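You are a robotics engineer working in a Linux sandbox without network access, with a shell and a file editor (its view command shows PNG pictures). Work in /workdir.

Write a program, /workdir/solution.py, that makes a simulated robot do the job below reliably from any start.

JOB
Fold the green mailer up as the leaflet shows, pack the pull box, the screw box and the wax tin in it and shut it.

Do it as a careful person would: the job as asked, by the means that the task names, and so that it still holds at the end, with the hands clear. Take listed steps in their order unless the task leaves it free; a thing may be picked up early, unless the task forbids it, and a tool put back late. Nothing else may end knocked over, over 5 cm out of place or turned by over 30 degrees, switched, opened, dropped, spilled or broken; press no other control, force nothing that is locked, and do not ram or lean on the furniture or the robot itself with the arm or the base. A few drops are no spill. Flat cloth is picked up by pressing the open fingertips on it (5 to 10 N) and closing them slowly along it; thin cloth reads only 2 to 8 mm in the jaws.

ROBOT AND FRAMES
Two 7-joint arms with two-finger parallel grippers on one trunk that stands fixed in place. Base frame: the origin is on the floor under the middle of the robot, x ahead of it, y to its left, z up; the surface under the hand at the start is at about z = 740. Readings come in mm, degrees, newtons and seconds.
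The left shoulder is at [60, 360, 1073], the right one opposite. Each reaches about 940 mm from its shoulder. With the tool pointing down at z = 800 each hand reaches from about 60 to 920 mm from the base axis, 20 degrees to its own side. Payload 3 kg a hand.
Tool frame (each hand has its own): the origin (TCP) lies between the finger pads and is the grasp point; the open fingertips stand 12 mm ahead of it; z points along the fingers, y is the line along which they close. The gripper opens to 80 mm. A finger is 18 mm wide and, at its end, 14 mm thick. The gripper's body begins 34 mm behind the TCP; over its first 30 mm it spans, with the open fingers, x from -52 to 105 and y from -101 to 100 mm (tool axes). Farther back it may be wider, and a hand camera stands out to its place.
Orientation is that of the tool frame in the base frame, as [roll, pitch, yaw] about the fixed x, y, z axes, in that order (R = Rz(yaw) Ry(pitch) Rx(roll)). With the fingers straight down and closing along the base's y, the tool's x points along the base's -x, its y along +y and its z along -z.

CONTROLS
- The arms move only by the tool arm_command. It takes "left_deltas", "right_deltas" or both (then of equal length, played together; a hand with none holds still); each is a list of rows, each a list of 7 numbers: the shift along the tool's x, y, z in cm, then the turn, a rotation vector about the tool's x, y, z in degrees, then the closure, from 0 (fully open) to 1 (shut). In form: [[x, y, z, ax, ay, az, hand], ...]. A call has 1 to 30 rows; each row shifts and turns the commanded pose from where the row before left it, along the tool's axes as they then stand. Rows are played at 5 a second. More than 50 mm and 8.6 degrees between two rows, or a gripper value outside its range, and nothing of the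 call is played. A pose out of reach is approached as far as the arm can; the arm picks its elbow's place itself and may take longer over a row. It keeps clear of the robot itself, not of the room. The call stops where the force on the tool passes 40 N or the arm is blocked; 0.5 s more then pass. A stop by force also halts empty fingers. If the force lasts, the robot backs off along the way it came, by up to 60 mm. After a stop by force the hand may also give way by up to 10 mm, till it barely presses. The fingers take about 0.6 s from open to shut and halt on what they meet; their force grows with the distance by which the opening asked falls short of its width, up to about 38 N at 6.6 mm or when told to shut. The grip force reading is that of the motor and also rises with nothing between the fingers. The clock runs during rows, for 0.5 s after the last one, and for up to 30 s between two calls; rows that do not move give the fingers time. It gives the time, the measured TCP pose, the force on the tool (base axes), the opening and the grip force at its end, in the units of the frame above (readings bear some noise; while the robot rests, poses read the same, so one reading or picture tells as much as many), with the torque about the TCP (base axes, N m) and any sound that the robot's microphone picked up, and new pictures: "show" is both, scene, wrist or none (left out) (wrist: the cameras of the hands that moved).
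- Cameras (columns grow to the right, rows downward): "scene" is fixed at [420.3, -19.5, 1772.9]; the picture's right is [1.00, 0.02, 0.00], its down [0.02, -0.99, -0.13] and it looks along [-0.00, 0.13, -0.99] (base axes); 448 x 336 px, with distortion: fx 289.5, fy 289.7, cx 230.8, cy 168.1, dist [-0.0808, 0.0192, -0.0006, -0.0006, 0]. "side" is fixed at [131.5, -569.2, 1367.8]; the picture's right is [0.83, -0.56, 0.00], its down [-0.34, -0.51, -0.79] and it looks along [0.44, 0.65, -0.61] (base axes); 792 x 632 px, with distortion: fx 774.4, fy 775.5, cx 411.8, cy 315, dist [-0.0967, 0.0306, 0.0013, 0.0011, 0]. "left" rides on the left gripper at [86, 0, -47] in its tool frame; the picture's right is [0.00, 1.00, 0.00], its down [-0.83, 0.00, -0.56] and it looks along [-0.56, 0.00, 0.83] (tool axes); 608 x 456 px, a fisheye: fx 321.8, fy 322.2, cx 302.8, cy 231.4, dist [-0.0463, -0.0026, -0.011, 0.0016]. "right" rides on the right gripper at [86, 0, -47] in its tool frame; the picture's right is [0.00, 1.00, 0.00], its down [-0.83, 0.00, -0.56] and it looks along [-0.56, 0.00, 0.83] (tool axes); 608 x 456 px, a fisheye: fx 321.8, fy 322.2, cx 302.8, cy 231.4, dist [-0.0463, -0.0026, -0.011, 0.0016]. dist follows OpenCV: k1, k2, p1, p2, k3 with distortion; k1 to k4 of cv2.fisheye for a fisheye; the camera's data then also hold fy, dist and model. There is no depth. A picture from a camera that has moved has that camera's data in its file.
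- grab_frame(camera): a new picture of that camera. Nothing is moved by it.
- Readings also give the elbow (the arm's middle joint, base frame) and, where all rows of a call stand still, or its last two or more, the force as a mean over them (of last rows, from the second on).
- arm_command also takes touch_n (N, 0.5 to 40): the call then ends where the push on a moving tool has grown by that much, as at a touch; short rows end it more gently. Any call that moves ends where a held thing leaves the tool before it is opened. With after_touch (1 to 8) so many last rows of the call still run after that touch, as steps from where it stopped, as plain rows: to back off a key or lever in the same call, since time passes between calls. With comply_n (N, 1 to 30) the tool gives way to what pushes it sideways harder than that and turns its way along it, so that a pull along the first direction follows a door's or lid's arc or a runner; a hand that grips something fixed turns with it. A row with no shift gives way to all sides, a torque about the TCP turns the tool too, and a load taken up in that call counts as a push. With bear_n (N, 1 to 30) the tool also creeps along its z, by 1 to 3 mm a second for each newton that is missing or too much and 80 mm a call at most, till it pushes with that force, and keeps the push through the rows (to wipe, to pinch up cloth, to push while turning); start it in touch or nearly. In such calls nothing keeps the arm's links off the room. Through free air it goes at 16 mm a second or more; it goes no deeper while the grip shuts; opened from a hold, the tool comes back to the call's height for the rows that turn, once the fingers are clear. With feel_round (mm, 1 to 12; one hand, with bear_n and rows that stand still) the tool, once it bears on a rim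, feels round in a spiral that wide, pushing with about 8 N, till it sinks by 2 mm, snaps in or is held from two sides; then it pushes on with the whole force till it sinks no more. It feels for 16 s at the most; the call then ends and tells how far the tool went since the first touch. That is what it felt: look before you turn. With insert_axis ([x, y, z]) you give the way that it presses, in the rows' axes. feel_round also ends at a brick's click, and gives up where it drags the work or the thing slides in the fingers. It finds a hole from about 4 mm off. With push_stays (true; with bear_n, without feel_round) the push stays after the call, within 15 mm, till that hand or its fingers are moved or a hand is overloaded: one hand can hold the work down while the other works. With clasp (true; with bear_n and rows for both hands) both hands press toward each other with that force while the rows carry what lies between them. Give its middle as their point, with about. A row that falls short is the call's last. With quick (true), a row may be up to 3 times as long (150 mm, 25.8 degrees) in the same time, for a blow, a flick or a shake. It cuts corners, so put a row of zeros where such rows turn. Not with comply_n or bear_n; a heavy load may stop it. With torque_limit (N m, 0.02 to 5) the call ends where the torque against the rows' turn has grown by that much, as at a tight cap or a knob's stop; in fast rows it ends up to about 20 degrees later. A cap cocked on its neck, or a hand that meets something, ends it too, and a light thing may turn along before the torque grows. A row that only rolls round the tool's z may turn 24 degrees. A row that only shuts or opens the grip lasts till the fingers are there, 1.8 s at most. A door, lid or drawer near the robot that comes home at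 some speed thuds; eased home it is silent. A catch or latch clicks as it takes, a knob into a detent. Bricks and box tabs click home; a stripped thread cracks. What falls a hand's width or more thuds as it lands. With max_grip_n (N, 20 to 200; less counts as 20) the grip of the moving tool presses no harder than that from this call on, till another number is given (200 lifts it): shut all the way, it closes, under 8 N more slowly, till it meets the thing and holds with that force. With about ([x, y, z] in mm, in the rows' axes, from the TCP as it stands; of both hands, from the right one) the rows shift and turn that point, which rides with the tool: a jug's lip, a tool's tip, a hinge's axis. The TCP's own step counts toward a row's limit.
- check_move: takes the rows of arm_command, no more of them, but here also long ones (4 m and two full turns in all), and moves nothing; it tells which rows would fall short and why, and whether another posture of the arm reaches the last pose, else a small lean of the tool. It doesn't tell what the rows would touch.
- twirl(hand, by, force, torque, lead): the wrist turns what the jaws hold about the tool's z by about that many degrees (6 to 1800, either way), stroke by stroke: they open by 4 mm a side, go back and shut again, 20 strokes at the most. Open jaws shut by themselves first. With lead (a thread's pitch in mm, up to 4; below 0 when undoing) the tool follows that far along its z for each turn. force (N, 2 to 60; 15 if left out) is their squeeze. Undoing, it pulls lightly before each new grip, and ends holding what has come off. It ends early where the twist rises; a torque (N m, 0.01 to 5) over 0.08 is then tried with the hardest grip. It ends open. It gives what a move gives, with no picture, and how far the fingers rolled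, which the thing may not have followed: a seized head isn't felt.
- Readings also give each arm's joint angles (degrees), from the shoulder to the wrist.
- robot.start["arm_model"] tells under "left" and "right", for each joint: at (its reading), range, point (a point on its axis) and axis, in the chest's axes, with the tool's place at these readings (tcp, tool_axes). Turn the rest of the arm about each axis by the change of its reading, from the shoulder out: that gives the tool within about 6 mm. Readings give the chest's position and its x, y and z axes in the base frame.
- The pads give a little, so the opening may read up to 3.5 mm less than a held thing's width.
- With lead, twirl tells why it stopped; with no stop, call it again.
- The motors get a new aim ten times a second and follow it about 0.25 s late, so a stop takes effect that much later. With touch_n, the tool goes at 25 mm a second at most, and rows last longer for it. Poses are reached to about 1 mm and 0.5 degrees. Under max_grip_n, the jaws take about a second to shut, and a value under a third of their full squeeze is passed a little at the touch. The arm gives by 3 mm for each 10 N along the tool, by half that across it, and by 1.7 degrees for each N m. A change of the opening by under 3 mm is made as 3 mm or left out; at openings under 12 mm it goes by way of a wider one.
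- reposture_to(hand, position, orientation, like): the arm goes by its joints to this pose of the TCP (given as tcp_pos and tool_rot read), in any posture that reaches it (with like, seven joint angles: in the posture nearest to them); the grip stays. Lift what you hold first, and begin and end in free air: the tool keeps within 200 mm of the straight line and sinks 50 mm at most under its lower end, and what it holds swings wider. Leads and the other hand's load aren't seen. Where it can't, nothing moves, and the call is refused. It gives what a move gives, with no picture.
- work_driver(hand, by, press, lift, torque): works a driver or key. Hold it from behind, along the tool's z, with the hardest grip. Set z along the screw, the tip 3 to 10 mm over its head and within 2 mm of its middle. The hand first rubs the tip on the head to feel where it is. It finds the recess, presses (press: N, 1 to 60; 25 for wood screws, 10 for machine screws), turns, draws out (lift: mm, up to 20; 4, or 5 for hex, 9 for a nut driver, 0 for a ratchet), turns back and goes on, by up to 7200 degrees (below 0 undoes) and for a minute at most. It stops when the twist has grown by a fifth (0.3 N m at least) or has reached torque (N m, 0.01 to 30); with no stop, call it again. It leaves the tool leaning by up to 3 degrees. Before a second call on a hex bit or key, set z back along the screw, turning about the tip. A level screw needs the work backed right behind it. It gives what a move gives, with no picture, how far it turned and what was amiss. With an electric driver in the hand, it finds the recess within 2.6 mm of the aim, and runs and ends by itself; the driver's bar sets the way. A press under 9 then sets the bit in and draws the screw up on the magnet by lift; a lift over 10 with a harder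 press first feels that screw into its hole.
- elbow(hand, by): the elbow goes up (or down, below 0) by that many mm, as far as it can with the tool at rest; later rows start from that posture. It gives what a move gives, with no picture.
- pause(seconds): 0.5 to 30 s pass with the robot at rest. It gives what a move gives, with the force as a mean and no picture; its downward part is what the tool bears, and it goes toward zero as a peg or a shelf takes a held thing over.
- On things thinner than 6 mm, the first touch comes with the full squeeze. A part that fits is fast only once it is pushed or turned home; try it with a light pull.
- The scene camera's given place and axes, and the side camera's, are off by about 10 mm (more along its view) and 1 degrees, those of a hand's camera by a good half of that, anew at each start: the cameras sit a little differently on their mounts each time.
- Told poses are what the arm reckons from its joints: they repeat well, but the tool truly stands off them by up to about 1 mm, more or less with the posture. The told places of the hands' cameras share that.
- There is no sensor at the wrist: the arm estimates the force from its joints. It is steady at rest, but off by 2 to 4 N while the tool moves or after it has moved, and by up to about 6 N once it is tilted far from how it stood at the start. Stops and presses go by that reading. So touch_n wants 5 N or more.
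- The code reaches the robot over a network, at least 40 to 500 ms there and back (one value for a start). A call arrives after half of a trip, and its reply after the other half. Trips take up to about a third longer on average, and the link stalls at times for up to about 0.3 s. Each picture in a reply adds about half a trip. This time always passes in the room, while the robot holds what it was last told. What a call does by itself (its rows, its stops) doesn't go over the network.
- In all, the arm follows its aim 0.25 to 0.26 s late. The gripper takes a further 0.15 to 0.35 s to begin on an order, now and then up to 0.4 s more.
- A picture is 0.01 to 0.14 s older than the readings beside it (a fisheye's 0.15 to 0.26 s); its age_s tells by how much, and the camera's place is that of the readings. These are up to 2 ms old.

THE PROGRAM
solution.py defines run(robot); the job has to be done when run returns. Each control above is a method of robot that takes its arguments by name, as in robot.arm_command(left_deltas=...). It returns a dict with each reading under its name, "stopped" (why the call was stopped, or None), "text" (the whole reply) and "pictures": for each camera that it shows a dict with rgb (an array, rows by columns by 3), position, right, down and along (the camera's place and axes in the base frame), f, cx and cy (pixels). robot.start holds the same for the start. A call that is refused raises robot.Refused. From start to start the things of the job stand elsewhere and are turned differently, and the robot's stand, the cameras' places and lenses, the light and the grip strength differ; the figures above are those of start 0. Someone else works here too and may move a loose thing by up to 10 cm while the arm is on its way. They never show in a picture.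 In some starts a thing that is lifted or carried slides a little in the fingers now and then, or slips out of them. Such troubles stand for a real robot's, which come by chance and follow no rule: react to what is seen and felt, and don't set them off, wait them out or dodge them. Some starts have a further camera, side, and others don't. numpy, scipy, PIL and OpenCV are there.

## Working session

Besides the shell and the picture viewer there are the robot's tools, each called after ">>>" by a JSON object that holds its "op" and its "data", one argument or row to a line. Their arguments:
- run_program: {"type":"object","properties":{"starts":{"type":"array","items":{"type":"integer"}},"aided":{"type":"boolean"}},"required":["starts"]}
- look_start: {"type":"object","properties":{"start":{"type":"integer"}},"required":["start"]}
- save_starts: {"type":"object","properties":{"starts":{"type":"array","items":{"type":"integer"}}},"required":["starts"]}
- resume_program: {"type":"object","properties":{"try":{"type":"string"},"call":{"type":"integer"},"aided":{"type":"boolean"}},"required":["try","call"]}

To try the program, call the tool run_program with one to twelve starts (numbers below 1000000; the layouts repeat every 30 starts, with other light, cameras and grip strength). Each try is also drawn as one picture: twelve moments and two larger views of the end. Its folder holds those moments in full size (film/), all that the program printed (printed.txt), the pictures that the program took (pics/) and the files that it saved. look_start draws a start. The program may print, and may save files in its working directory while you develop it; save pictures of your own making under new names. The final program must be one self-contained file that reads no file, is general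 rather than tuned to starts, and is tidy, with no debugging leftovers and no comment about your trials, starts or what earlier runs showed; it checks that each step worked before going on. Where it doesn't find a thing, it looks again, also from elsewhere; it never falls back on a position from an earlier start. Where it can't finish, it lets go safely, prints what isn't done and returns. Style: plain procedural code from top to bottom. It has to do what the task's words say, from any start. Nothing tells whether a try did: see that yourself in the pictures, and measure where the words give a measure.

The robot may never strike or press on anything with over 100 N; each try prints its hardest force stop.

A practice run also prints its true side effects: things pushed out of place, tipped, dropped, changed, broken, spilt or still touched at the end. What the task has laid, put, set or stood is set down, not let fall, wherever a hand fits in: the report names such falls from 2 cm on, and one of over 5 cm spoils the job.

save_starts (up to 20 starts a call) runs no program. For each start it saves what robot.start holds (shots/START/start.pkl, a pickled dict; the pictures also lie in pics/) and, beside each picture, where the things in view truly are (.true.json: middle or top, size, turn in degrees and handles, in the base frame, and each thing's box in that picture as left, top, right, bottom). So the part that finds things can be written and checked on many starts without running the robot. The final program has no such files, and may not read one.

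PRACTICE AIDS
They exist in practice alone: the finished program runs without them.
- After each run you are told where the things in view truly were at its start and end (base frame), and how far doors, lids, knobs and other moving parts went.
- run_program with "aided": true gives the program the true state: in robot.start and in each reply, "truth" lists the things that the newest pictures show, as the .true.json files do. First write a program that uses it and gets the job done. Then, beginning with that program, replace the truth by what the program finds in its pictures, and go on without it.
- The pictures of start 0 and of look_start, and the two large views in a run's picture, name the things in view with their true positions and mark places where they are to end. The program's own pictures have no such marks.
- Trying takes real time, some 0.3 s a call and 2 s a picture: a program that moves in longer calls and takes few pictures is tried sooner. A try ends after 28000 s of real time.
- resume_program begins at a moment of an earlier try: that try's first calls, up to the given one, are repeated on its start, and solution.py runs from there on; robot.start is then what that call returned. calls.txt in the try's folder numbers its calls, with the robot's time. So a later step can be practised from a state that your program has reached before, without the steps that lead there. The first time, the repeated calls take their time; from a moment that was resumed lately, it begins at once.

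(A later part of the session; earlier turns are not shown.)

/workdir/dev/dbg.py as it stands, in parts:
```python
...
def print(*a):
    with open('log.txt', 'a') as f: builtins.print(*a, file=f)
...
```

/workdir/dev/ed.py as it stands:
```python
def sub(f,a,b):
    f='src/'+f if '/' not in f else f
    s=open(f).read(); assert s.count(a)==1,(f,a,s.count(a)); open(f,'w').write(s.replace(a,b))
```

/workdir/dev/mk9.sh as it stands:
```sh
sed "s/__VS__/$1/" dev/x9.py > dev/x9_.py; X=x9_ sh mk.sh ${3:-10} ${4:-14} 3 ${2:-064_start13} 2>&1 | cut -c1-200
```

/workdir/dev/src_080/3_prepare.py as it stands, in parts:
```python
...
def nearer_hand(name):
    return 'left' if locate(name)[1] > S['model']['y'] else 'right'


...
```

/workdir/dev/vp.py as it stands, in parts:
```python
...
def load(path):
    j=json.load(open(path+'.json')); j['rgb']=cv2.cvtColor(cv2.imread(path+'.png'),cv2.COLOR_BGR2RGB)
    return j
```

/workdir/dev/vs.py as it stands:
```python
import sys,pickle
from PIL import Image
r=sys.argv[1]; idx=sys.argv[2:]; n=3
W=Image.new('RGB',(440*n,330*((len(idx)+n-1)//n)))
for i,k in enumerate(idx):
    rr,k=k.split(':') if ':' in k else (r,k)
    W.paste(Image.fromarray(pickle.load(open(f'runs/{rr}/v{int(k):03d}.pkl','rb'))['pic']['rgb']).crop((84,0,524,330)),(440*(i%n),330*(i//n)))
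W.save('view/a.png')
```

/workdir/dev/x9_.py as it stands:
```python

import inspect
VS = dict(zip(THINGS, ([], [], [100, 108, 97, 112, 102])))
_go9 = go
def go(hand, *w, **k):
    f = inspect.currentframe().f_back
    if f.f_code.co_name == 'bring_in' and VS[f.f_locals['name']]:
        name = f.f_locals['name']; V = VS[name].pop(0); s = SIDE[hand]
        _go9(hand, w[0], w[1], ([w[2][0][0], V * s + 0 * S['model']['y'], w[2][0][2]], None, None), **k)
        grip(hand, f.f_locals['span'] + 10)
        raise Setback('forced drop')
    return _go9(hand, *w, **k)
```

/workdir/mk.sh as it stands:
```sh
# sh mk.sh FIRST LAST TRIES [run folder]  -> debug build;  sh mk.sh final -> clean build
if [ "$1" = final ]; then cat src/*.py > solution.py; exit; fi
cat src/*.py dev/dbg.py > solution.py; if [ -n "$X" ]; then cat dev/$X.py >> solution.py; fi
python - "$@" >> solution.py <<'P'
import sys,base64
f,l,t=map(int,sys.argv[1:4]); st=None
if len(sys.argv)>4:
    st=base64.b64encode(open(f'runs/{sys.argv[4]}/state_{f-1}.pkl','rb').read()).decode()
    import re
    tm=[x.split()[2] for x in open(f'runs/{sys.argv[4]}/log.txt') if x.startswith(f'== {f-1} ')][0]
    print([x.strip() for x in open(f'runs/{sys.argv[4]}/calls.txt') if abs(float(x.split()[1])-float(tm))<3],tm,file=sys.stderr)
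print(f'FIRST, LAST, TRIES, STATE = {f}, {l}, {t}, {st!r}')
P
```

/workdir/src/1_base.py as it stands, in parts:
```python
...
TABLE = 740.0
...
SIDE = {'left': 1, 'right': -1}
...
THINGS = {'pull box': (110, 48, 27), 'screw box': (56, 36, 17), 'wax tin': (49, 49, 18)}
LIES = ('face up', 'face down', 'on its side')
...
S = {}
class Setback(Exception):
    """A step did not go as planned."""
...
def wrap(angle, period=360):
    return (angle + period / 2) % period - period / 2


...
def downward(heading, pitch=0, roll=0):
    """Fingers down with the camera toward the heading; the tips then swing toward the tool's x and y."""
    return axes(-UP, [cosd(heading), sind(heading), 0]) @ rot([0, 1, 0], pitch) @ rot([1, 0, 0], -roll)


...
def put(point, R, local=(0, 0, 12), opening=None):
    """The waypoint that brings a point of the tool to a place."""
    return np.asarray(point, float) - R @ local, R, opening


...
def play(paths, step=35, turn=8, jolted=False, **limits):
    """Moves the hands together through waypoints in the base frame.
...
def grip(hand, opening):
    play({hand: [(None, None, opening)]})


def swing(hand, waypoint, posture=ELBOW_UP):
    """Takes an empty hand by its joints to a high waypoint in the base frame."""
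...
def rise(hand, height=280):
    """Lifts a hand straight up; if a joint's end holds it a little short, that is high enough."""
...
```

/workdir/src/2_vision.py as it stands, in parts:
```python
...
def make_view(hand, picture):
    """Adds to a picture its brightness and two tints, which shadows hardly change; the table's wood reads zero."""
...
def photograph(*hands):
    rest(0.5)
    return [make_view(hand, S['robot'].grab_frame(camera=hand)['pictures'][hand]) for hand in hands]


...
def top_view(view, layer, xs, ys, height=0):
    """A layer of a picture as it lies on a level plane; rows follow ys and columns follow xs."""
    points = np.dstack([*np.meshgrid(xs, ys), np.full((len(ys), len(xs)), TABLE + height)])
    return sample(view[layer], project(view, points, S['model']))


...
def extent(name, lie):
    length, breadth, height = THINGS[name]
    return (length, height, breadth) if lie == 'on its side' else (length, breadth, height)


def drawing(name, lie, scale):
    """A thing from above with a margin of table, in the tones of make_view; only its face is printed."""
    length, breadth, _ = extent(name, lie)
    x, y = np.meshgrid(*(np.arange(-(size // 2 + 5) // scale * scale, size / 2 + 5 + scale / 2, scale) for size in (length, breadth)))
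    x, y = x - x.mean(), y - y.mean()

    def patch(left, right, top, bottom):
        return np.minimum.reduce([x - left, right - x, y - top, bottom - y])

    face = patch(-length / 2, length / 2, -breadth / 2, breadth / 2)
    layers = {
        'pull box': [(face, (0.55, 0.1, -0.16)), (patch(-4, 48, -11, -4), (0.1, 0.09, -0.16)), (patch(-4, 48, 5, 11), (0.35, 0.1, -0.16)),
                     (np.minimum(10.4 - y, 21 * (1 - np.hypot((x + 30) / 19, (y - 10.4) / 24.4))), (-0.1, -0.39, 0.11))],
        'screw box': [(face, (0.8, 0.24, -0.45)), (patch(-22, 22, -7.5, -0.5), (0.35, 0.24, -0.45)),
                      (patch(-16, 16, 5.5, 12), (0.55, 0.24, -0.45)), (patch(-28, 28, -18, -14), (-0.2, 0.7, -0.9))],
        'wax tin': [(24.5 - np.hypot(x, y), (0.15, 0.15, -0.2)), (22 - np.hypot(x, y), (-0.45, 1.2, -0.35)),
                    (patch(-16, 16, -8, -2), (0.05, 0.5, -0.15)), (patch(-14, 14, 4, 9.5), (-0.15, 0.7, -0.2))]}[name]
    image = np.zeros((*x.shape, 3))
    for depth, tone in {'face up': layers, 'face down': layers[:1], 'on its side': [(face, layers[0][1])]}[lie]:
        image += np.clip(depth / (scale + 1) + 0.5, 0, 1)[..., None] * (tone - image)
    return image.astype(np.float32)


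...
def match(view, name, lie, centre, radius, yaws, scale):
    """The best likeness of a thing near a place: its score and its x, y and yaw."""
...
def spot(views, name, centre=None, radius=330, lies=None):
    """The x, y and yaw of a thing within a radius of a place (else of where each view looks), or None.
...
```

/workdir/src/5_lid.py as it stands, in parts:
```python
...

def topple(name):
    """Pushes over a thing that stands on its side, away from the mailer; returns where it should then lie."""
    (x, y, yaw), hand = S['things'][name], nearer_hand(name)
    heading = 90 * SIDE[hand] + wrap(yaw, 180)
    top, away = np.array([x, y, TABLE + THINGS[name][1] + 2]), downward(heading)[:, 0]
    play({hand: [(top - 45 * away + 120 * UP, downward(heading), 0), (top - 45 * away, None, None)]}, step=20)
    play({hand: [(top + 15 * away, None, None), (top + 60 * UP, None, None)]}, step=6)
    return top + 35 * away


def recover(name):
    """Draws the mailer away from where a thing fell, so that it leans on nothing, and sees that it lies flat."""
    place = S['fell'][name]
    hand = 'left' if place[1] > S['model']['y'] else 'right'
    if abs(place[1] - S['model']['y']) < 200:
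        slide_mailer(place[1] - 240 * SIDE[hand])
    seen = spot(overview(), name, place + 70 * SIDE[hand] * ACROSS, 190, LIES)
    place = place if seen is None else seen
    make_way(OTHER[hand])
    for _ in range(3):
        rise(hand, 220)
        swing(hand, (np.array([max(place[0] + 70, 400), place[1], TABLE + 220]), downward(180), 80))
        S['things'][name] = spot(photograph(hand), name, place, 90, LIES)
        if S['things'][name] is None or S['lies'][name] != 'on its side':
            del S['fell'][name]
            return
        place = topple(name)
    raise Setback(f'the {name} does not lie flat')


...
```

>>> {"op": "resume_program", "data": {
  "try": "080_start99",
  "call": 515
}}

```text
start 99: the program ran to its end; ended at 1372 s after 148 calls; force stops 0; side effects: none; picture: runs/087_start99/film.png
truly, at the start (base frame, mm): green mailer middle [381.0, 79.0, 741.0], turned -118.0 degrees; pull box middle [496.0, 419.0, 753.0], turned -63.0 degrees; green mailer inside top [385.0, 77.0, 743.0], turned -118.0 degrees; screw box middle [425.0, -209.0, 748.0], turned -102.0 degrees; wax tin middle [503.0, -251.0, 749.0], turned -99.0 degrees; green mailer left inner wall middle [470.0, 245.0, 741.0], turned to 0.0 degrees (shut 90.0, open 0.0); green mailer right lid wing middle [484.0, -93.0, 741.0], turned to 0.0 degrees (shut 90.0, open 0.0); green mailer left wall top middle [454.0, 217.0, 741.0], turned to 0.0 degrees (shut 90.0, open 0.0); green mailer tuck flap middle [603.0, -39.0, 741.0], turned to -0.0 degrees (shut 90.0, open 0.0); green mailer left outer wall middle [439.0, 188.0, 741.0], turned to -0.0 degrees (shut 90.0, open 0.0); green mailer left front ear middle [360.0, 220.0, 741.0], turned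 to -0.0 degrees (shut 90.0, open 0.0); green mailer left back ear middle [510.0, 141.0, 741.0], turned to 0.0 degrees (shut 90.0, open 0.0); green mailer lid middle [532.0, -1.0, 741.0], turned to -0.0 degrees (shut 90.0, open 0.0); mailer leaflet middle [820.0, -5.0, 873.0], turned -93.0 degrees; green mailer right back ear middle [402.0, -62.0, 741.0], turned to 0.0 degrees (shut 90.0, open 0.0); green mailer left lid wing middle [581.0, 90.0, 741.0], turned to 0.0 degrees (shut 90.0, open 0.0)
truly, at the end (base frame, mm): green mailer middle [448.0, 0.0, 741.0], turned -90.0 degrees; pull box middle [478.0, 1.0, 756.0], turned -90.0 degrees; green mailer inside top [452.0, 0.0, 743.0], turned -90.0 degrees; screw box middle [435.0, 27.0, 751.0], turned -90.0 degrees; wax tin middle [429.0, -31.0, 752.0], turned -166.0 degrees; green mailer right wall top middle [449.0, -90.0, 800.0], turned to 92.4 degrees (shut 90.0, open 0.0); green mailer left wall top middle [448.0, 90.0, 801.0], turned to 90.2 degrees (shut 90.0, open 0.0); green mailer right outer wall middle [449.0, -94.0, 771.0], turned to 89.5 degrees (shut 90.0, open 0.0); green mailer left outer wall middle [448.0, 93.0, 771.0], turned to 89.5 degrees (shut 90.0, open 0.0); green mailer right lid wing middle [449.0, -83.0, 777.0], turned to 89.0 degrees (shut 90.0, open 0.0); green mailer right inner wall middle [449.0, -87.0, 771.0], turned to 86.9 degrees (shut 90.0, open 0.0); green mailer right front ear middle [417.0, -91.0, 770.0], turned to 89.5 degrees (shut 90.0, open 0.0); green mailer left lid wing middle [448.0, 82.0, 777.0], turned to 89.0 degrees (shut 90.0, open 0.0); green mailer right back ear middle [480.0, -90.0, 769.0], turned to 89.5 degrees (shut 90.0, open 0.0); green mailer left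 inner wall middle [448.0, 86.0, 771.0], turned to 89.1 degrees (shut 90.0, open 0.0); green mailer left back ear middle [479.0, 90.0, 769.0], turned to 89.5 degrees (shut 90.0, open 0.0)
truly, parts that move: green mailer left inner wall turns from 90 (shut) to 0 (open) degrees: 0 at the start, 0 to 109.5 on the way, 89.1 at the end; green mailer right lid wing turns from 90 (shut) to 0 (open) degrees: 0 at the start, 0 to 148.5 on the way, 89 at the end; green mailer left wall top turns from 90 (shut) to 0 (open) degrees: 0 at the start, 0 to 98.1 on the way, 90.2 at the end; green mailer tuck flap turns from 90 (shut) to 0 (open) degrees: -0 at the start, -0 to 109 on the way, 88.4 at the end; green mailer left outer wall turns from 90 (shut) to 0 (open) degrees: -0 at the start, -1.1 to 90.5 on the way, 89.5 at the end; green mailer left front ear turns from 90 (shut) to 0 (open) degrees: -0 at the start, -48.9 to 145.6 on the way, 89.5 at the end; green mailer left back ear turns from 90 (shut) to 0 (open) degrees: 0 at the start, 0 to 136.3 on the way, 89.5 at the end; green mailer lid turns from 90 (shut) to 0 (open) degrees: -0 at the start, -108.5 to 91.1 on the way, 91.1 at the end
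ok
```

```bash
cd /workdir; grep "spot\|Could\|contents \|^==\|TEXT\|topple" runs/087_start99/log.txt | sed "s/{.*'wax tin'/{tin/" | cut -c1-170 | head -40
```

```text
  contents 7945 {}
  spot v108 wax tin [ 428.  -149.8  132. ] face down [0.25, 0.68, 0.65, 0.26, 0.38, 0.45, 0.22, 0.6, 0.63, 0.17, 0.47, 0.54] | None
  spot v109 wax tin [ 429.  -101.8    1. ] on its side [0.1, 0.46, 0.61] | None
  1179 topple:1232 r(-23.1,-200.0,50.7) w0.0 F1 
  1184 topple:1233 r(-21.3,-244.1,111.5) w0.0 F1 
  spot v110 wax tin [ 431.6 -136.4    5. ] face down [0.21, 0.89, 0.4] | None
  spot v111 wax tin [ 431.1 -137.3  334. ] face down [0.2, 0.85] | None
  spot v112 wax tin [ 440. -440.   60.] face down [0.21, 0.86] | None
  spot v115 wax tin [ 439.6 -440.9  159. ] face down [0.21, 0.87] | None
  contents 9973 {}
== 13 1277.5
== 14 1371.7
```

```bash
cd /workdir; python dev/vs.py 087_start99 108 109 110 111 113 117
```

```text
(no output)
```

View /workdir/view/a.png

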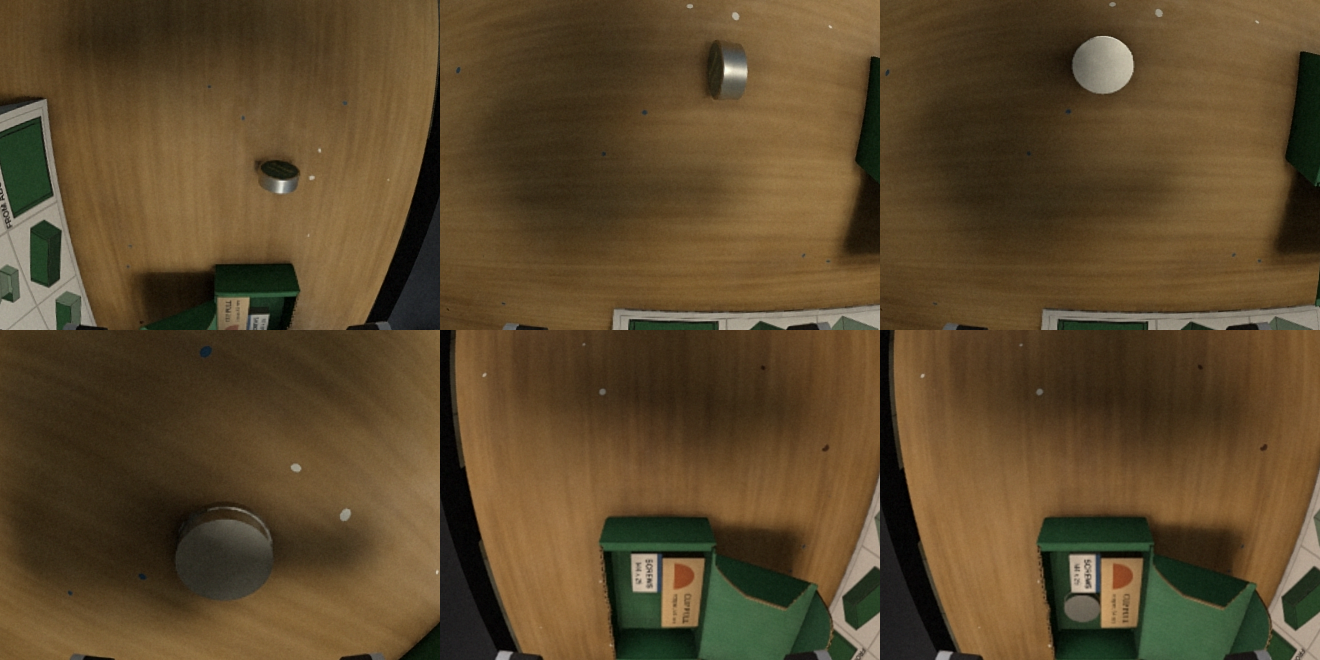

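```bash
cd /workdir; cat > dev/t1.py <<'P'
import glob,pickle,numpy as np
src=''.join(open(f).read() for f in sorted(glob.glob('src/*.py'))); exec(src)
def LV(r,k):
    d=pickle.load(open(f'runs/{r}/v{k:03d}.pkl','rb')); S['model']=d['model']; return make_view(d['hand'],d['pic']),d
np.set_printoptions(precision=2,suppress=True,linewidth=200)
if __name__=='__main__':
  for r,k,p in (('087_start99',110,(431,-137)),('087_start99',111,(431,-137)),('086_start13',120,(431,-20)),('086_start13',121,(431,-20))):
    v,d=LV(r,k); print(r,k,top_view(v,'tone',p[0]+np.arange(-12,13),p[1]+np.arange(-12,13),18).mean((0,1)))
  v,d=LV('087_start99',109); t=top_view(v,'tone',429+np.arange(-30,31,5),-102+np.arange(-5,6),45).mean(0); print(t.T)
  t=top_view(v,'tone',429+np.arange(-10,11),-102+np.arange(-30,31,5),45).mean(1); print(t.T)
P
python dev/t1.py
```

```text
087_start99 110 [ 0.72  0.22 -0.42]
087_start99 111 [-0.46  0.2  -0.32]
086_start13 120 [-0.01  0.27 -0.43]
086_start13 121 [-0.58  0.22 -0.28]
[[ 0.27  0.21  0.05 -0.08  0.1   0.46  1.04  0.81  0.23  0.1   0.05  0.13  0.19]
 [ 0.03  0.02  0.02  0.09  0.28  0.26  0.24  0.22  0.23  0.21  0.12 -0.    0.01]
 [-0.09 -0.06 -0.07 -0.26 -0.49 -0.46 -0.44 -0.42 -0.39 -0.35 -0.22 -0.05 -0.06]]
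[[-0.1  -0.17 -0.45 -0.71 -0.64  0.66  0.58  0.58  0.5   0.2   0.22  0.27  0.3 ]
 [-0.01 -0.01 -0.04  0.13  0.16  0.24  0.24  0.25  0.16  0.01  0.01  0.02  0.01]
 [-0.06 -0.04 -0.01  0.   -0.06 -0.44 -0.44 -0.44 -0.33 -0.05 -0.06 -0.08 -0.06]]
```

```bash
cd /workdir; python - <<'P'
import sys; sys.path.insert(0,'dev')
from ed import sub
sub('2_vision.py',"""    image = np.zeros((*x.shape, 3))
    for depth, tone in {'face up': layers, 'face down': layers[:1], 'on its side': [(face, layers[0][1])]}[lie]:
""","""    if lie != 'face up':
        metal = 24.5 - np.hypot(x, y) if lie == 'face down' else patch(-18, 18, -9, 9)  # the rim's ends mirror the table
        layers = [(metal, (0.1, 0.22, -0.4))] if name == 'wax tin' else layers[:1]
    image = np.zeros((*x.shape, 3))
    for depth, tone in layers:
""")
sub('5_lid.py',"""    for _ in range(3):
        rise(hand, 220)
        swing(hand, (np.array([max(place[0] + 70, 400), place[1], TABLE + 220]), downward(180), 80))
        S['things'][name] = spot(photograph(hand), name, place, 90, LIES)
        if S['things'][name] is None or S['lies'][name] != 'on its side':
            del S['fell'][name]
            return
        place = topple(name)
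""","""    for _ in range(6):
        rise(hand, 220)
        swing(hand, (np.array([max(place[0] + 70, 400), place[1], TABLE + 220]), downward(180), 80))
        S['things'][name] = seen = spot(photograph(hand), name, place, 90, LIES)
        if seen is not None and np.linalg.norm(seen[:2] - place[:2]) > 20:
            place = seen
        elif seen is not None and S['lies'][name] == 'on its side':
            place = topple(name)
        else:
            del S['fell'][name]
            return
""")
P
cat > dev/t2.py <<'P'
import sys; sys.path.insert(0,'dev')
from t1 import *
def sc(v,name,c,rad):
    out=[]
    for lie in LIES:
        _,r=match(v,name,lie,c,rad,range(0,360,12),2)
        s,p=match(v,name,lie,r,6,r[2]+np.arange(-9,9.1),1) if r is not None else (0,np.zeros(3))
        out.append(f'{s:.2f}{p.round().astype(int).tolist()}')
    return out
if __name__=='__main__':
  for r,ks,c,rad in (('087_start99',(106,107,108),(435,-165),190),('087_start99',(109,110,111),(430,-130),90),('086_start13',(119,120,121),(431,-20),90),('086_start13',(127,128,129),(427,55),90),('086_start13',(113,),(430,-251),90)):
    for k in ks: print(r,k,*sc(LV(r,k)[0],'wax tin',c,rad))
P
python dev/t2.py
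```

```text
087_start99 106 0.26[431, -103, 115] 0.26[425, -72, 199] 0.57[431, -104, 9]
087_start99 107 0.22[547, -7, 312] 0.60[428, -131, 45] 0.82[434, -97, 4]
087_start99 108 0.17[429, -97, 332] 0.39[429, -92, 218] 0.71[434, -102, 1]
087_start99 109 0.10[435, -96, 84] 0.34[435, -91, 92] 0.77[431, -101, 2]
087_start99 110 0.21[432, -136, 93] 0.86[431, -136, 92] 0.58[438, -132, 118]
087_start99 111 0.21[432, -137, 243] 0.84[431, -137, 328] 0.66[411, -143, 205]
086_start13 119 0.23[432, -19, 96] 0.87[431, -19, 339] 0.60[431, -22, 357]
086_start13 120 0.28[432, -20, 96] 0.91[432, -20, 82] 0.62[425, -25, 309]
086_start13 121 0.24[431, -20, 267] 0.88[431, -20, 87] 0.67[410, -25, 201]
086_start13 127 0.20[428, 55, 92] 0.87[428, 55, 88] 0.62[428, 62, 177]
086_start13 128 0.27[428, 55, 93] 0.88[428, 54, 39] 0.59[427, 46, 356]
086_start13 129 0.24[428, 55, 123] 0.87[428, 54, 150] 0.66[412, 50, 148]
086_start13 113 0.94[431, -251, 243] 0.60[430, -252, 255] 0.48[405, -264, 114]
```

```bash
cd /workdir; cat > dev/x9.py <<'P'

import inspect
VS = dict(zip(THINGS, __VS__))
_go9 = go
def go(hand, *w, **k):
    f = inspect.currentframe().f_back
    if f.f_code.co_name == 'bring_in' and VS[f.f_locals['name']]:
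        name = f.f_locals['name']; V = VS[name].pop(0); s = SIDE[hand]; R = None; u = w[2][0][0]
        if V < 0: V, R, u = -V, downward(180) if name == 'pull box' else downward(90 * s), -10 if name == 'pull box' else -30
        _go9(hand, w[0], w[1], (None, R, None), ([u, V * s, w[2][0][2]], None, None), **k)
        grip(hand, f.f_locals['span'] + 10)
        raise Setback('forced drop')
    return _go9(hand, *w, **k)
P
sh dev/mk9.sh "([-104, -112], [-100, -107], [104, 101])" 084_start113 10 14
```

```text
['340 866.3 s reposture_to', '341 867.5 s arm_command', '342 868.7 s pause', '343 868.8 s grab_frame', '344 869.0 s grab_frame', '345 871.5 s reposture_to'] 868.7
```

>>> {"op": "resume_program", "data": {
  "try": "084_start113",
  "call": 344,
  "aided": true
}}

```text
start 113: the program ran to its end; ended at 1602 s after 407 calls; force stops 0; side effects: none; picture: runs/088_start113/film.png
truly, at the start (base frame, mm): green mailer middle [401.0, 143.0, 741.0], turned -124.0 degrees; pull box middle [463.0, 473.0, 753.0], turned 74.0 degrees; green mailer inside top [405.0, 141.0, 743.0], turned -124.0 degrees; screw box middle [408.0, -155.0, 748.0], turned -56.0 degrees; wax tin middle [493.0, -192.0, 749.0], turned -94.0 degrees; green mailer left inner wall middle [508.0, 299.0, 741.0], turned to 0.0 degrees (shut 90.0, open 0.0); green mailer left wall top middle [489.0, 272.0, 741.0], turned to 0.0 degrees (shut 90.0, open 0.0); green mailer left front ear middle [396.0, 286.0, 741.0], turned to -0.0 degrees (shut 90.0, open 0.0); green mailer left outer wall middle [471.0, 245.0, 741.0], turned to -0.0 degrees (shut 90.0, open 0.0); green mailer left back ear middle [536.0, 190.0, 741.0], turned to 0.0 degrees (shut 90.0, open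 0.0); green mailer tuck flap middle [609.0, 1.0, 741.0], turned to -0.0 degrees (shut 90.0, open 0.0); green mailer right lid wing middle [484.0, -39.0, 741.0], turned to 0.0 degrees (shut 90.0, open 0.0); green mailer front wall middle [331.0, 192.0, 741.0], turned to 0.0 degrees (shut 90.0, open 0.0); green mailer lid middle [542.0, 47.0, 741.0], turned to -0.0 degrees (shut 90.0, open 0.0); green mailer left lid wing middle [601.0, 132.0, 741.0], turned to 0.0 degrees (shut 90.0, open 0.0); mailer leaflet middle [825.0, 117.0, 873.0], turned -82.0 degrees
truly, at the end (base frame, mm): green mailer middle [449.0, 0.0, 741.0], turned -90.0 degrees; pull box middle [403.0, 548.0, 764.0], turned -176.0 degrees; green mailer inside top [453.0, 0.0, 743.0], turned -90.0 degrees; screw box middle [621.0, -440.0, 748.0], turned -90.0 degrees; wax tin middle [500.0, -441.0, 749.0], turned -94.0 degrees; green mailer right lid wing middle [544.0, -84.0, 847.0], turned to 87.7 degrees (shut 90.0, open 0.0); green mailer left lid wing middle [545.0, 82.0, 847.0], turned to 88.1 degrees (shut 90.0, open 0.0); green mailer right wall top middle [449.0, -91.0, 800.0], turned to 93.1 degrees (shut 90.0, open 0.0); green mailer left wall top middle [449.0, 90.0, 800.0], turned to 91.7 degrees (shut 90.0, open 0.0); green mailer right outer wall middle [449.0, -94.0, 771.0], turned to 89.5 degrees (shut 90.0, open 0.0); green mailer right back ear middle [480.0, -91.0, 770.0], turned to 89.5 degrees (shut 90.0, open 0.0); green mailer left outer wall middle [449.0, 93.0, 771.0], turned to 89.5 degrees (shut 90.0, open 0.0); green mailer left back ear middle [481.0, 90.0, 770.0], turned to 89.5 degrees (shut 90.0, open 0.0); green mailer right inner wall middle [449.0, -87.0, 771.0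], turned to 86.2 degrees (shut 90.0, open 0.0); green mailer left inner wall middle [449.0, 86.0, 771.0], turned to 87.6 degrees (shut 90.0, open 0.0); green mailer right front ear middle [417.0, -90.0, 770.0], turned to 89.5 degrees (shut 90.0, open 0.0)
truly, parts that move: green mailer left inner wall turns from 90 (shut) to 0 (open) degrees: 0 at the start, 0 to 109.5 on the way, 87.6 at the end; green mailer left wall top turns from 90 (shut) to 0 (open) degrees: 0 at the start, 0 to 98.2 on the way, 91.7 at the end; green mailer left front ear turns from 90 (shut) to 0 (open) degrees: -0 at the start, -47.5 to 144.4 on the way, 89.5 at the end; green mailer left outer wall turns from 90 (shut) to 0 (open) degrees: -0 at the start, -1 to 90.5 on the way, 89.5 at the end; green mailer left back ear turns from 90 (shut) to 0 (open) degrees: 0 at the start, 0 to 137.1 on the way, 89.5 at the end; green mailer tuck flap turns from 90 (shut) to 0 (open) degrees: -0 at the start, -0 to 109 on the way, 60 at the end; green mailer right lid wing turns from 90 (shut) to 0 (open) degrees: 0 at the start, 0 to 148.3 on the way, 87.7 at the end; green mailer front wall turns from 90 (shut) to 0 (open) degrees: 0 at the start, -7.2 to 151.6 on the way, 90.1 at the end
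Could not pack the pull box: forced drop
Could not pack the pull box: stopped in row 5 (left hand): the force on the tool changed by as much as was asked; the commanded pose now lies on the row's line, as far along as the tool got
Could not pack the pull box: forced drop
Could not pack the pull box: the pull box does not lie flat
Could not pack the pull box: the pull box does not lie flat
Could not pack the pull box: the fingers missed the pull box
Could not pack the pull box: the fingers missed the pull box
Could not pack the pull box: the fingers missed the pull box
```

```bash
cd /workdir; grep "spot\|Could\|contents \|^==\|TEXT\|topple" runs/088_start113/log.txt | sed "s/{.*//; s/\['run.*//" | cut -c1-190 | head -70
```

```text
  spot v102 pull box [462.9 473.8  75. ] face up [0.9] | ([463.0, 473.0, 753.0], 74.0, 0)
Could not pack the pull box: forced drop 
  contents 0 
  spot v111 pull box [443.1 152.4  -2. ] face down [0.32, 0.89, 0.38, 0.36, 0.5, 0.37, 0.24, 0.81, 0.53, 0.3, 0.72, 0.49] | ([440.0, 104.0, 830.0], 179.0, 0)
  spot v112 pull box [443.1 151.4  -2. ] face down [0.23, 0.87, 0.59] | ([440.0, 104.0, 830.0], 179.0, 0)
  spot v113 pull box [443.1 151.3  -2. ] face down [0.83, 0.21] | ([440.0, 104.0, 830.0], 179.0, 0)
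  TEXT 993.9 stopped in row 5 (left hand): the force on the tool changed by as much as was asked; the commanded pose now lies on the row's line, as far along as the tool got
Could not pack the pull box: stopped in row 5 (left hand): the force on the tool changed by as much as was asked; the commanded pose now lies on the row's line, as far along as the tool got 
  spot v116 pull box [456.1 210.3   1. ] face down [0.79, 0.2] | ([456.0, 210.0, 753.0], -179.0, 180)
  spot v117 pull box [456.1 210.3   1. ] face down [0.85, 0.23] | ([456.0, 210.0, 753.0], -179.0, 180)
  spot v118 pull box [459. 441.   1.] face down [0.85, 0.23] | ([460.0, 440.0, 753.0], -180.0, 180)
  spot v121 pull box [460. 440.   0.] face down [0.85, 0.22] | ([460.0, 440.0, 753.0], -180.0, 180)
  TEXT 1100.0 heard: thud
Could not pack the pull box: forced drop 
  contents 0 
  spot v130 pull box [443.4 122.8   6. ] on its side [0.33, 0.31, 0.86, 0.52, 0.29, 0.48, 0.22, 0.69, 0.77, 0.57, 0.4, 0.75] | ([443.0, 121.0, 764.0], -174.0, 90)
  spot v131 pull box [444.5 121.7   6. ] on its side [0.13, 0.51, 0.85] | ([443.0, 121.0, 764.0], -174.0, 90)
  1188 topple:1235 l(-3.2,206.0,50.4) w0.0 F4 (451,-128,741,0,t0) front=90 back=89 lid=-60 flap=60 LFE=90 LBE=90 LW=88 LOW=90 LWT=92 LIW=88 RW=88
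  1193 topple:1236 l(-7.9,249.7,111.0) w0.0 F4 (451,-128,741,0,t0) front=90 back=89 lid=-60 flap=60 LFE=90 LBE=90 LW=88 LOW=90 LWT=92 LIW=88 RW=88
  spot v132 pull box [440.8 159.5   5. ] on its side [0.12, 0.52, 0.83] | ([439.0, 158.0, 764.0], -174.0, 90)
  1205 topple:1235 l(-7.7,242.5,50.7) w0.0 F3 (451,-128,741,0,t0) front=90 back=89 lid=-60 LFE=90 LBE=90 LW=88 LOW=90 LWT=92 LIW=88 RW=88 RWT=93
  1210 topple:1236 l(-12.7,287.3,111.3) w0.0 F3 (451,-128,741,0,t0) front=90 back=89 lid=-60 LFE=90 LBE=90 LW=88 LOW=90 LWT=92 LIW=88 RW=88 RWT=93
  spot v133 pull box [436.7 196.5   5. ] on its side [0.13, 0.55, 0.84] | ([435.0, 196.0, 764.0], -175.0, 90)
  1222 topple:1235 l(-12.1,280.1,50.6) w0.0 F3 (451,-128,741,0,t0) front=90 back=89 lid=-60 LFE=90 LBE=90 LW=88 LOW=90 LWT=92 LIW=88 RW=88 RWT=93
  1227 topple:1236 l(-16.8,324.8,111.3) w0.0 F5 (451,-128,741,0,t0) flap=60 LFE=90 LBE=90 LW=88 LOW=90 LWT=92 LIW=88 RBE=90 RW=88 ROW=90 RWT=93
  spot v134 pull box [432.8 234.2   5. ] on its side [0.1, 0.55, 0.83] | ([432.0, 233.0, 764.0], -175.0, 90)
  1239 topple:1235 l(-16.5,317.6,50.4) w0.0 F1 (451,-128,741,0,t0) front=90 flap=60 LFE=90 LBE=90 LW=88 LOW=90 LWT=92 LIW=88 RBE=90 RW=88 RWT=93
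  1244 topple:1236 l(-20.6,362.1,111.0) w0.0 F3 (451,-128,741,0,t0) flap=60 LFE=90 LBE=90 LW=88 LOW=90 LWT=92 LIW=88 RBE=90 RW=88 ROW=90 RWT=93
  spot v135 pull box [430.8 268.2   5. ] on its side [0.11, 0.52, 0.85] | ([429.0, 267.0, 764.0], -175.0, 90)
  1256 topple:1235 l(-18.2,352.1,50.6) w0.0 F4 (451,-128,741,0,t0) flap=60 LFE=90 LBE=90 LW=88 LOW=90 LWT=92 LIW=88 RBE=90 RW=88 ROW=90 RWT=93
  1261 topple:1236 l(-22.5,396.2,110.9) w0.0 F4 (451,-128,741,0,t0) flap=60 LFE=90 LBE=90 LOW=90 LWT=92 LIW=88 RBE=90 RW=88 ROW=90 RWT=93 RIW=86
  spot v136 pull box [427.9 305.1   5. ] on its side [0.13, 0.53, 0.83] | ([426.0, 305.0, 764.0], -175.0, 90)
  1273 topple:1235 l(-20.9,389.3,50.4) w0.0 F3 (451,-128,741,0,t0) flap=60 LFE=90 LBE=90 LOW=90 LWT=92 LIW=88 RBE=90 RW=88 ROW=90 RWT=93 RIW=86
  1278 topple:1236 l(-25.8,433.3,110.7) w0.0 F5 (451,-128,741,0,t0) lid=-60 flap=60 LFE=90 LOW=90 LWT=92 RFE=90 RBE=90 RW=88 ROW=90 RWT=93 RIW=86
Could not pack the pull box: the pull box does not lie flat 
  spot v142 pull box [423.4 342.8   5. ] on its side [0.32, 0.6, 0.8, 0.51, 0.21, 0.28, 0.23, 0.09, 0.3, 0.59, 0.21, 0.41] | ([423.0, 342.0, 764.0], -175.0, 90)
  spot v143 pull box [424.4 342.9   5. ] on its side [0.12, 0.51, 0.87] | ([423.0, 342.0, 764.0], -175.0, 90)
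  1325 topple:1235 l(-24.2,426.5,50.9) w0.0 F5 (451,-128,741,0,t0) lid=-60 flap=60 LFE=90 LOW=90 LWT=92 RFE=90 RBE=90 RW=88 ROW=90 RWT=93 RIW=86
  1330 topple:1236 l(-28.3,470.8,110.5) w0.0 F3 (451,-128,741,0,t0) back=89 lid=-60 flap=60 LOW=90 LWT=92 RFE=90 RBE=90 RW=88 ROW=90 RWT=93 RIW=86
  spot v144 pull box [422.3 375.8   5. ] on its side [0.13, 0.52, 0.87] | ([420.0, 375.0, 764.0], -175.0, 90)
  1342 topple:1235 l(-26.5,459.7,50.5) w0.0 F2 (451,-128,741,0,t0) lid=-60 flap=60 LFE=90 LOW=90 LWT=92 RFE=90 RBE=90 RW=88 ROW=90 RWT=93 RIW=86
  1346 topple:1236 l(-30.4,504.2,111.2) w0.0 F4 (451,-128,741,0,t0) front=90 back=89 lid=-60 flap=60 LW=88 RFE=90 RBE=90 RW=88 ROW=90 RWT=93 RIW=86
  spot v145 pull box [418.3 412.6   5. ] on its side [0.14, 0.55, 0.85] | ([417.0, 412.0, 764.0], -175.0, 90)
  1358 topple:1235 l(-30.0,496.2,51.3) w0.0 F2 (451,-128,741,0,t0) front=90 back=89 lid=-60 flap=60 LW=88 RFE=90 RBE=90 RW=88 ROW=90 RWT=93 RIW=86
  1363 topple:1236 l(-34.7,541.2,111.1) w0.0 F3 (451,-128,741,0,t0) front=90 back=89 lid=-60 flap=60 LW=88 RFE=90 RBE=90 RW=88 ROW=90 RWT=93 RIW=86
  spot v146 pull box [422.1 450.4   5. ] on its side [0.11, 0.53, 0.85] | ([413.0, 449.0, 764.0], -175.0, 90)
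  1375 topple:1235 l(-27.0,534.0,50.6) w0.0 F3 (451,-128,741,0,t0) front=90 back=89 lid=-60 flap=60 LW=88 RFE=90 RBE=90 RW=88 ROW=90 RWT=93 RIW=86
  1380 topple:1236 l(-30.2,579.1,110.4) w0.0 F4 (451,-128,741,0,t0) front=90 back=89 lid=-60 flap=60 LW=88 RFE=90 RBE=90 RW=88 ROW=90 RWT=93 RIW=86
  spot v147 pull box [410.2 486.2   6. ] on its side [0.12, 0.52, 0.8] | ([409.0, 486.0, 764.0], -175.0, 90)
  1392 topple:1235 l(-37.7,570.0,50.9) w0.0 F3 (451,-128,741,0,t0) front=90 back=89 lid=-60 flap=60 LW=88 RFE=90 RBE=90 RW=88 ROW=90 RWT=93 RIW=86
  1397 topple:1236 l(-42.6,615.0,111.2) w0.0 F5 (451,-128,741,0,t0) front=90 back=89 lid=-60 flap=60 LW=88 RFE=90 RBE=90 RW=88 ROW=90 RWT=93 RIW=86
  spot v148 pull box [407.9 510.1   6. ] on its side [0.11, 0.37, 0.87] | ([407.0, 510.0, 764.0], -174.0, 90)
  1409 topple:1235 l(-40.0,594.8,50.3) w0.0 F3 (451,-128,741,0,t0) front=90 back=89 lid=-60 flap=60 LW=88 RFE=90 RBE=90 RW=88 ROW=90 RWT=93 RIW=86
  1413 topple:1236 l(-44.6,638.9,111.2) w0.0 F3 (451,-128,741,0,t0) front=90 back=89 lid=-60 flap=60 LW=88 RFE=90 RBE=90 RW=88 ROW=90 RWT=93 RIW=86
Could not pack the pull box: the pull box does not lie flat 
  spot v154 pull box None on its side [0.33, 0.19, 0.27, 0.36, 0.26, 0.23, 0.23, 0.07, 0.28, 0.29, 0.25, 0.23] | ([403.0, 547.0, 764.0], -174.0, 90)
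  spot v155 pull box None on its side [0.03, 0.07, 0.07] | ([403.0, 547.0, 764.0], -174.0, 90)
  spot v159 pull box [403.1 546.1   5. ] on its side [0.81, 0.34, 0.53, 0.37, 0.56, 0.41, 0.53, 0.38] | ([403.0, 547.0, 764.0], -174.0, 90)
  spot v162 pull box [403.  547.1   5. ] on its side [0.8, 0.26] | ([403.0, 547.0, 764.0], -174.0, 90)
Could not pack the pull box: the fingers missed the pull box 
  TEXT 1528.1 stopped in row 2 (left hand): the force on the tool changed by as much as was asked; the commanded pose now lies on the row's line, as far along as the tool got
  spot v165 pull box [403.9 548.1   5. ] on its side [0.81, 0.26] | ([403.0, 547.0, 764.0], -174.0, 90)
Could not pack the pull box: the fingers missed the pull box 
  TEXT 1560.9 stopped in row 2 (left hand): the force on the tool changed by as much as was asked; the commanded pose now lies on the row's line, as far along as the tool got
  spot v168 pull box [403.9 548.1   4. ] on its side [0.81, 0.26] | ([403.0, 548.0, 764.0], -176.0, 90)
Could not pack the pull box: the fingers missed the pull box 
  TEXT 1592.9 stopped in row 2 (left hand): the force on the tool changed by as much as was asked; the commanded pose now lies on the row's line, as far along as the tool got
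```

```bash
cd /workdir; python - <<'P'
s=open('src/5_lid.py').read(); i=s.index('def topple('); j=s.index('def recover(')
open('src/5_lid.py','w').write(s[:i]+'''def topple(name):
    """Rolls over a thing that stands on its side, with a push outward and upward; returns where it should then lie."""
    (x, y, yaw), hand = S['things'][name], nearer_hand(name)
    _, thickness, height = extent(name, 'on its side')
    R = downward(90 * SIDE[hand] + wrap(yaw, 180))

    def push(*offsets):
        return {hand: [put([x, y, TABLE + height - 15] + R @ [ahead - thickness / 2, 0, -up], R, (9, 0, 12), 0) for ahead, up in offsets]}

    play(push((-20, 120), (-20, -5)), step=20)
    play(push((-5, -5), (12, 12), (32, 18), (32, 80)), step=4)
    return np.array([x, y]) + R[:2, 0] * (thickness + height) / 2


'''+s[j:])
P
sh dev/mk9.sh "([-112], [-100, -107], [104, 101])" 084_start113 10 14 >/dev/null
```

```text
(no output)
```

>>> {"op": "resume_program", "data": {
  "try": "084_start113",
  "call": 344,
  "aided": true
}}

```text
start 113: the program ran to its end; ended at 2050 s after 694 calls; force stops 0; side effects: none; picture: runs/089_start113/film.png
truly, at the start (base frame, mm): green mailer middle [401.0, 143.0, 741.0], turned -124.0 degrees; pull box middle [463.0, 473.0, 753.0], turned 74.0 degrees; green mailer inside top [405.0, 141.0, 743.0], turned -124.0 degrees; screw box middle [408.0, -155.0, 748.0], turned -56.0 degrees; wax tin middle [493.0, -192.0, 749.0], turned -94.0 degrees; green mailer left inner wall middle [508.0, 299.0, 741.0], turned to 0.0 degrees (shut 90.0, open 0.0); green mailer left wall top middle [489.0, 272.0, 741.0], turned to 0.0 degrees (shut 90.0, open 0.0); green mailer left front ear middle [396.0, 286.0, 741.0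], turned to -0.0 degrees (shut 90.0, open 0.0); green mailer left outer wall middle [471.0, 245.0, 741.0], turned to -0.0 degrees (shut 90.0, open 0.0); green mailer left back ear middle [536.0, 190.0, 741.0], turned to 0.0 degrees (shut 90.0, open 0.0); green mailer tuck flap middle [609.0, 1.0, 741.0], turned to -0.0 degrees (shut 90.0, open 0.0); green mailer right lid wing middle [484.0, -39.0, 741.0], turned to 0.0 degrees (shut 90.0, open 0.0); green mailer front wall middle [331.0, 192.0, 741.0], turned to 0.0 degrees (shut 90.0, open 0.0); green mailer lid middle [542.0, 47.0, 741.0], turned to -0.0 degrees (shut 90.0, open 0.0); green mailer left lid wing middle [601.0, 132.0, 741.0], turned to 0.0 degrees (shut 90.0, open 0.0); mailer leaflet middle [825.0, 117.0, 873.0], turned -82.0 degrees
truly, at the end (base frame, mm): green mailer middle [448.0, -1.0, 741.0], turned -90.0 degrees; pull box middle [478.0, -3.0, 756.0], turned 90.0 degrees; green mailer inside top [452.0, -1.0, 743.0], turned -90.0 degrees; green mailer right wall top middle [448.0, -92.0, 800.0], turned to 92.5 degrees (shut 90.0, open 0.0); green mailer left wall top middle [447.0, 89.0, 800.0], turned to 90.6 degrees (shut 90.0, open 0.0); green mailer right outer wall middle [448.0, -95.0, 771.0], turned to 89.5 degrees (shut 90.0, open 0.0); green mailer left outer wall middle [447.0, 92.0, 771.0], turned to 89.5 degrees (shut 90.0, open 0.0); green mailer right lid wing middle [449.0, -84.0, 776.0], turned to 89.0 degrees (shut 90.0, open 0.0); green mailer right inner wall middle [448.0, -88.0, 771.0], turned to 86.8 degrees (shut 90.0, open 0.0); green mailer left lid wing middle [448.0, 81.0, 777.0], turned to 89.0 degrees (shut 90.0, open 0.0); green mailer left inner wall middle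 [447.0, 85.0, 771.0], turned to 88.7 degrees (shut 90.0, open 0.0); green mailer lid middle [448.0, -1.0, 798.0], turned to 91.3 degrees (shut 90.0, open 0.0); green mailer back wall middle [504.0, -1.0, 771.0], turned to 91.1 degrees (shut 90.0, open 0.0); green mailer tuck flap middle [394.0, -2.0, 770.0], turned to 88.2 degrees (shut 90.0, open 0.0); green mailer front wall middle [391.0, -2.0, 771.0], turned to 89.3 degrees (shut 90.0, open 0.0); mailer leaflet middle [825.0, 117.0, 873.0], turned -82.0 degrees
truly, parts that move: green mailer left inner wall turns from 90 (shut) to 0 (open) degrees: 0 at the start, 0 to 88.7 on the way, 88.7 at the end; green mailer left wall top turns from 90 (shut) to 0 (open) degrees: 0 at the start, 0 to 92 on the way, 90.6 at the end; green mailer left front ear turns from 90 (shut) to 0 (open) degrees: -0 at the start, -0 to 89.5 on the way, 89.5 at the end; green mailer left outer wall turns from 90 (shut) to 0 (open) degrees: -0 at the start, -0 to 89.9 on the way, 89.5 at the end; green mailer left back ear turns from 90 (shut) to 0 (open) degrees: 0 at the start, 0 to 89.5 on the way, 89.5 at the end; green mailer tuck flap turns from 90 (shut) to 0 (open) degrees: -0 at the start, -0 to 104.1 on the way, 88.2 at the end; green mailer right lid wing turns from 90 (shut) to 0 (open) degrees: 0 at the start, 0 to 89 on the way, 89 at the end; green mailer front wall turns from 90 (shut) to 0 (open) degrees: 0 at the start, 0 to 90.2 on the way, 89.3 at the end
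Could not pack the pull box: forced drop
Could not pack the pull box: stopped in row 4 (left hand): the held thing left the tool; the commanded pose is now the measured one
Could not pack the screw box: forced drop
Could not pack the screw box: stopped in row 6 (right hand): the held thing left the tool; the commanded pose is now the measured one
Could not pack the screw box: forced drop
Could not pack the wax tin: forced drop
Could not pack the wax tin: forced drop
ok
```

```bash
cd /workdir; grep "spot\|Could\|contents \|^==\|TEXT\|topple" runs/089_start113/log.txt | sed "s/{.*//; s/\['run.*//; s/ w0.0 .*//" | cut -c1-190 | head -70
```

```text
  spot v102 pull box [462.9 473.8  75. ] face up [0.89] | ([463.0, 473.0, 753.0], 74.0, 0)
Could not pack the pull box: forced drop 
  contents 0 
  spot v111 pull box [437.2 136.8 181. ] face up [0.78, 0.47, 0.75, 0.36, 0.34, 0.48, 0.24, 0.36, 0.74, 0.31, 0.39, 0.78] | ([438.0, 118.0, 764.0], -178.0, 90)
  spot v112 pull box [439.2 119.8   2. ] on its side [0.08, 0.42, 0.86] | ([438.0, 118.0, 764.0], -178.0, 90)
  984 topple:1239 l(-11.0,205.4,40.0)
  991 topple:1240 l(-13.4,257.7,113.1)
  992 topple:1240 l(-13.2,257.5,125.0)
  spot v113 pull box [451.8 178.3   1. ] on its side [0.14, 0.5, 0.84] | ([451.0, 178.0, 764.0], -179.0, 90)
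  spot v114 pull box [451.8 178.3   1. ] on its side [0.11, 0.51, 0.84] | ([451.0, 178.0, 764.0], -179.0, 90)
  1008 topple:1239 l(0.4,264.1,40.4)
  1015 topple:1240 l(-0.3,315.4,113.6)
  1016 topple:1240 l(-0.7,316.1,124.8)
  spot v115 pull box [451.2 218.8   1. ] face down [0.26, 0.86, 0.59] | ([450.0, 218.0, 753.0], -179.0, 180)
  spot v116 pull box [449.2 218.8   1. ] face down [0.23, 0.84] | ([450.0, 218.0, 753.0], -179.0, 180)
  spot v117 pull box [440. 440.   0.] face down [0.22, 0.85] | ([440.0, 439.0, 753.0], -180.0, 180)
  spot v120 pull box [440. 440.   0.] face down [0.23, 0.85] | ([440.0, 439.0, 753.0], -180.0, 180)
  TEXT 1098.0 stopped in row 4 (left hand): the held thing left the tool; the commanded pose is now the measured one
Could not pack the pull box: stopped in row 4 (left hand): the held thing left the tool; the commanded pose is now the measured one 
  spot v123 pull box [440. 441.   0.] face down [0.22, 0.84] | ([440.0, 440.0, 753.0], 180.0, 180)
  contents 5896 
== 10 1148.0
  contents 5986 
  contents 6113 
== 11 1174.3
  spot v131 screw box [ 621.  -439.8  270. ] face up [0.88] | ([621.0, -440.0, 748.0], -90.0, 0)
Could not pack the screw box: forced drop 
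  contents 5896 
  spot v140 screw box [ 438.6 -152.7  189. ] face down [0.28, 0.46, 0.35, 0.33, 0.66, 0.4, 0.39, 0.69, 0.52, 0.46, 0.87, 0.52] | ([438.0, -152.0, 748.0], 9.0, 180)
  spot v141 screw box [ 438.6 -152.7  189. ] face down [0.76, 0.95, 0.68] | ([438.0, -152.0, 748.0], 9.0, 180)
  spot v142 screw box [ 438.4 -151.8  189. ] face down [0.67, 0.87] | ([438.0, -152.0, 748.0], 9.0, 180)
  TEXT 1307.9 stopped in row 6 (right hand): the held thing left the tool; the commanded pose is now the measured one
Could not pack the screw box: stopped in row 6 (right hand): the held thing left the tool; the commanded pose is now the measured one 
  spot v145 screw box [ 478.9 -218.1  206. ] face down [0.41, 0.67] | ([438.0, -153.0, 773.0], 9.0, 180)
  spot v146 screw box [ 478.8 -218.1   25. ] face down [0.72, 0.88] | ([438.0, -153.0, 773.0], 9.0, 180)
  spot v147 screw box [ 620.3 -440.9  271. ] face down [0.51, 0.8] | ([620.0, -440.0, 748.0], 90.0, 180)
  spot v150 screw box [ 620.4 -439.8  270. ] face down [0.66, 0.84] | ([620.0, -440.0, 748.0], 90.0, 180)
Could not pack the screw box: forced drop 
  contents 6118 
  spot v159 screw box [ 423.4 -142.2  180. ] face up [0.29, 0.49, 0.35, 0.5, 0.47, 0.45, 0.55, 0.66, 0.56, 0.85, 0.74, 0.63] | ([423.0, -142.0, 748.0], 180.0, 0)
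  spot v160 screw box [ 423.4 -141.2  180. ] face up [0.94, 0.81, 0.6] | ([423.0, -142.0, 748.0], 180.0, 0)
  spot v161 screw box [ 422.4 -141.2  181. ] face up [0.88] | ([423.0, -142.0, 748.0], 180.0, 0)
  spot v162 screw box [ 620.3 -440.9  271. ] face up [0.84] | ([621.0, -441.0, 748.0], -90.0, 0)
  spot v165 screw box [ 620.4 -441.   270. ] face up [0.87] | ([621.0, -441.0, 748.0], -90.0, 0)
  contents 8088 
== 12 1586.4
  spot v169 wax tin [ 500.9 -441.1  266. ] face up [0.96] | ([500.0, -441.0, 749.0], -94.0, 0)
Could not pack the wax tin: forced drop 
  contents 8058 
  spot v178 wax tin [ 428.1 -171.6  345. ] face down [0.22, 0.88, 0.68, 0.16, 0.82, 0.55, 0.28, 0.93, 0.66, 0.18, 0.87, 0.59] | ([428.0, -173.0, 749.0], 121.0, 180)
  spot v179 wax tin [ 428.  -172.6   85. ] face down [0.21, 0.89, 0.59] | ([428.0, -173.0, 749.0], 121.0, 180)
  spot v180 wax tin [ 428.  -172.6   87. ] face down [0.22, 0.87] | ([428.0, -173.0, 749.0], 121.0, 180)
  spot v181 wax tin [ 441.  -439.9   93. ] face down [0.22, 0.91] | ([440.0, -440.0, 749.0], 121.0, 180)
  spot v184 wax tin [ 441.  -439.9   77. ] face down [0.22, 0.9] | ([440.0, -440.0, 749.0], 121.0, 180)
Could not pack the wax tin: forced drop 
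  contents 8066 
  spot v193 wax tin [ 425.2 -228.6  210. ] face down [0.21, 0.85, 0.68, 0.16, 0.8, 0.56, 0.28, 0.92, 0.66, 0.18, 0.85, 0.58] | ([424.0, -229.0, 749.0], 111.0, 180)
  spot v194 wax tin [ 425.1 -229.6  267. ] face down [0.21, 0.9, 0.6] | ([424.0, -229.0, 749.0], 111.0, 180)
  spot v195 wax tin [ 425.1 -229.6   87. ] face down [0.21, 0.89] | ([424.0, -229.0, 749.0], 111.0, 180)
  spot v196 wax tin [ 439.  -439.7   93. ] face down [0.21, 0.9] | ([439.0, -439.0, 749.0], 111.0, 180)
  spot v199 wax tin [ 439.  -439.7   80. ] face down [0.22, 0.9] | ([439.0, -439.0, 749.0], 111.0, 180)
  contents 10112 
== 13 1950.9
== 14 2049.1
```

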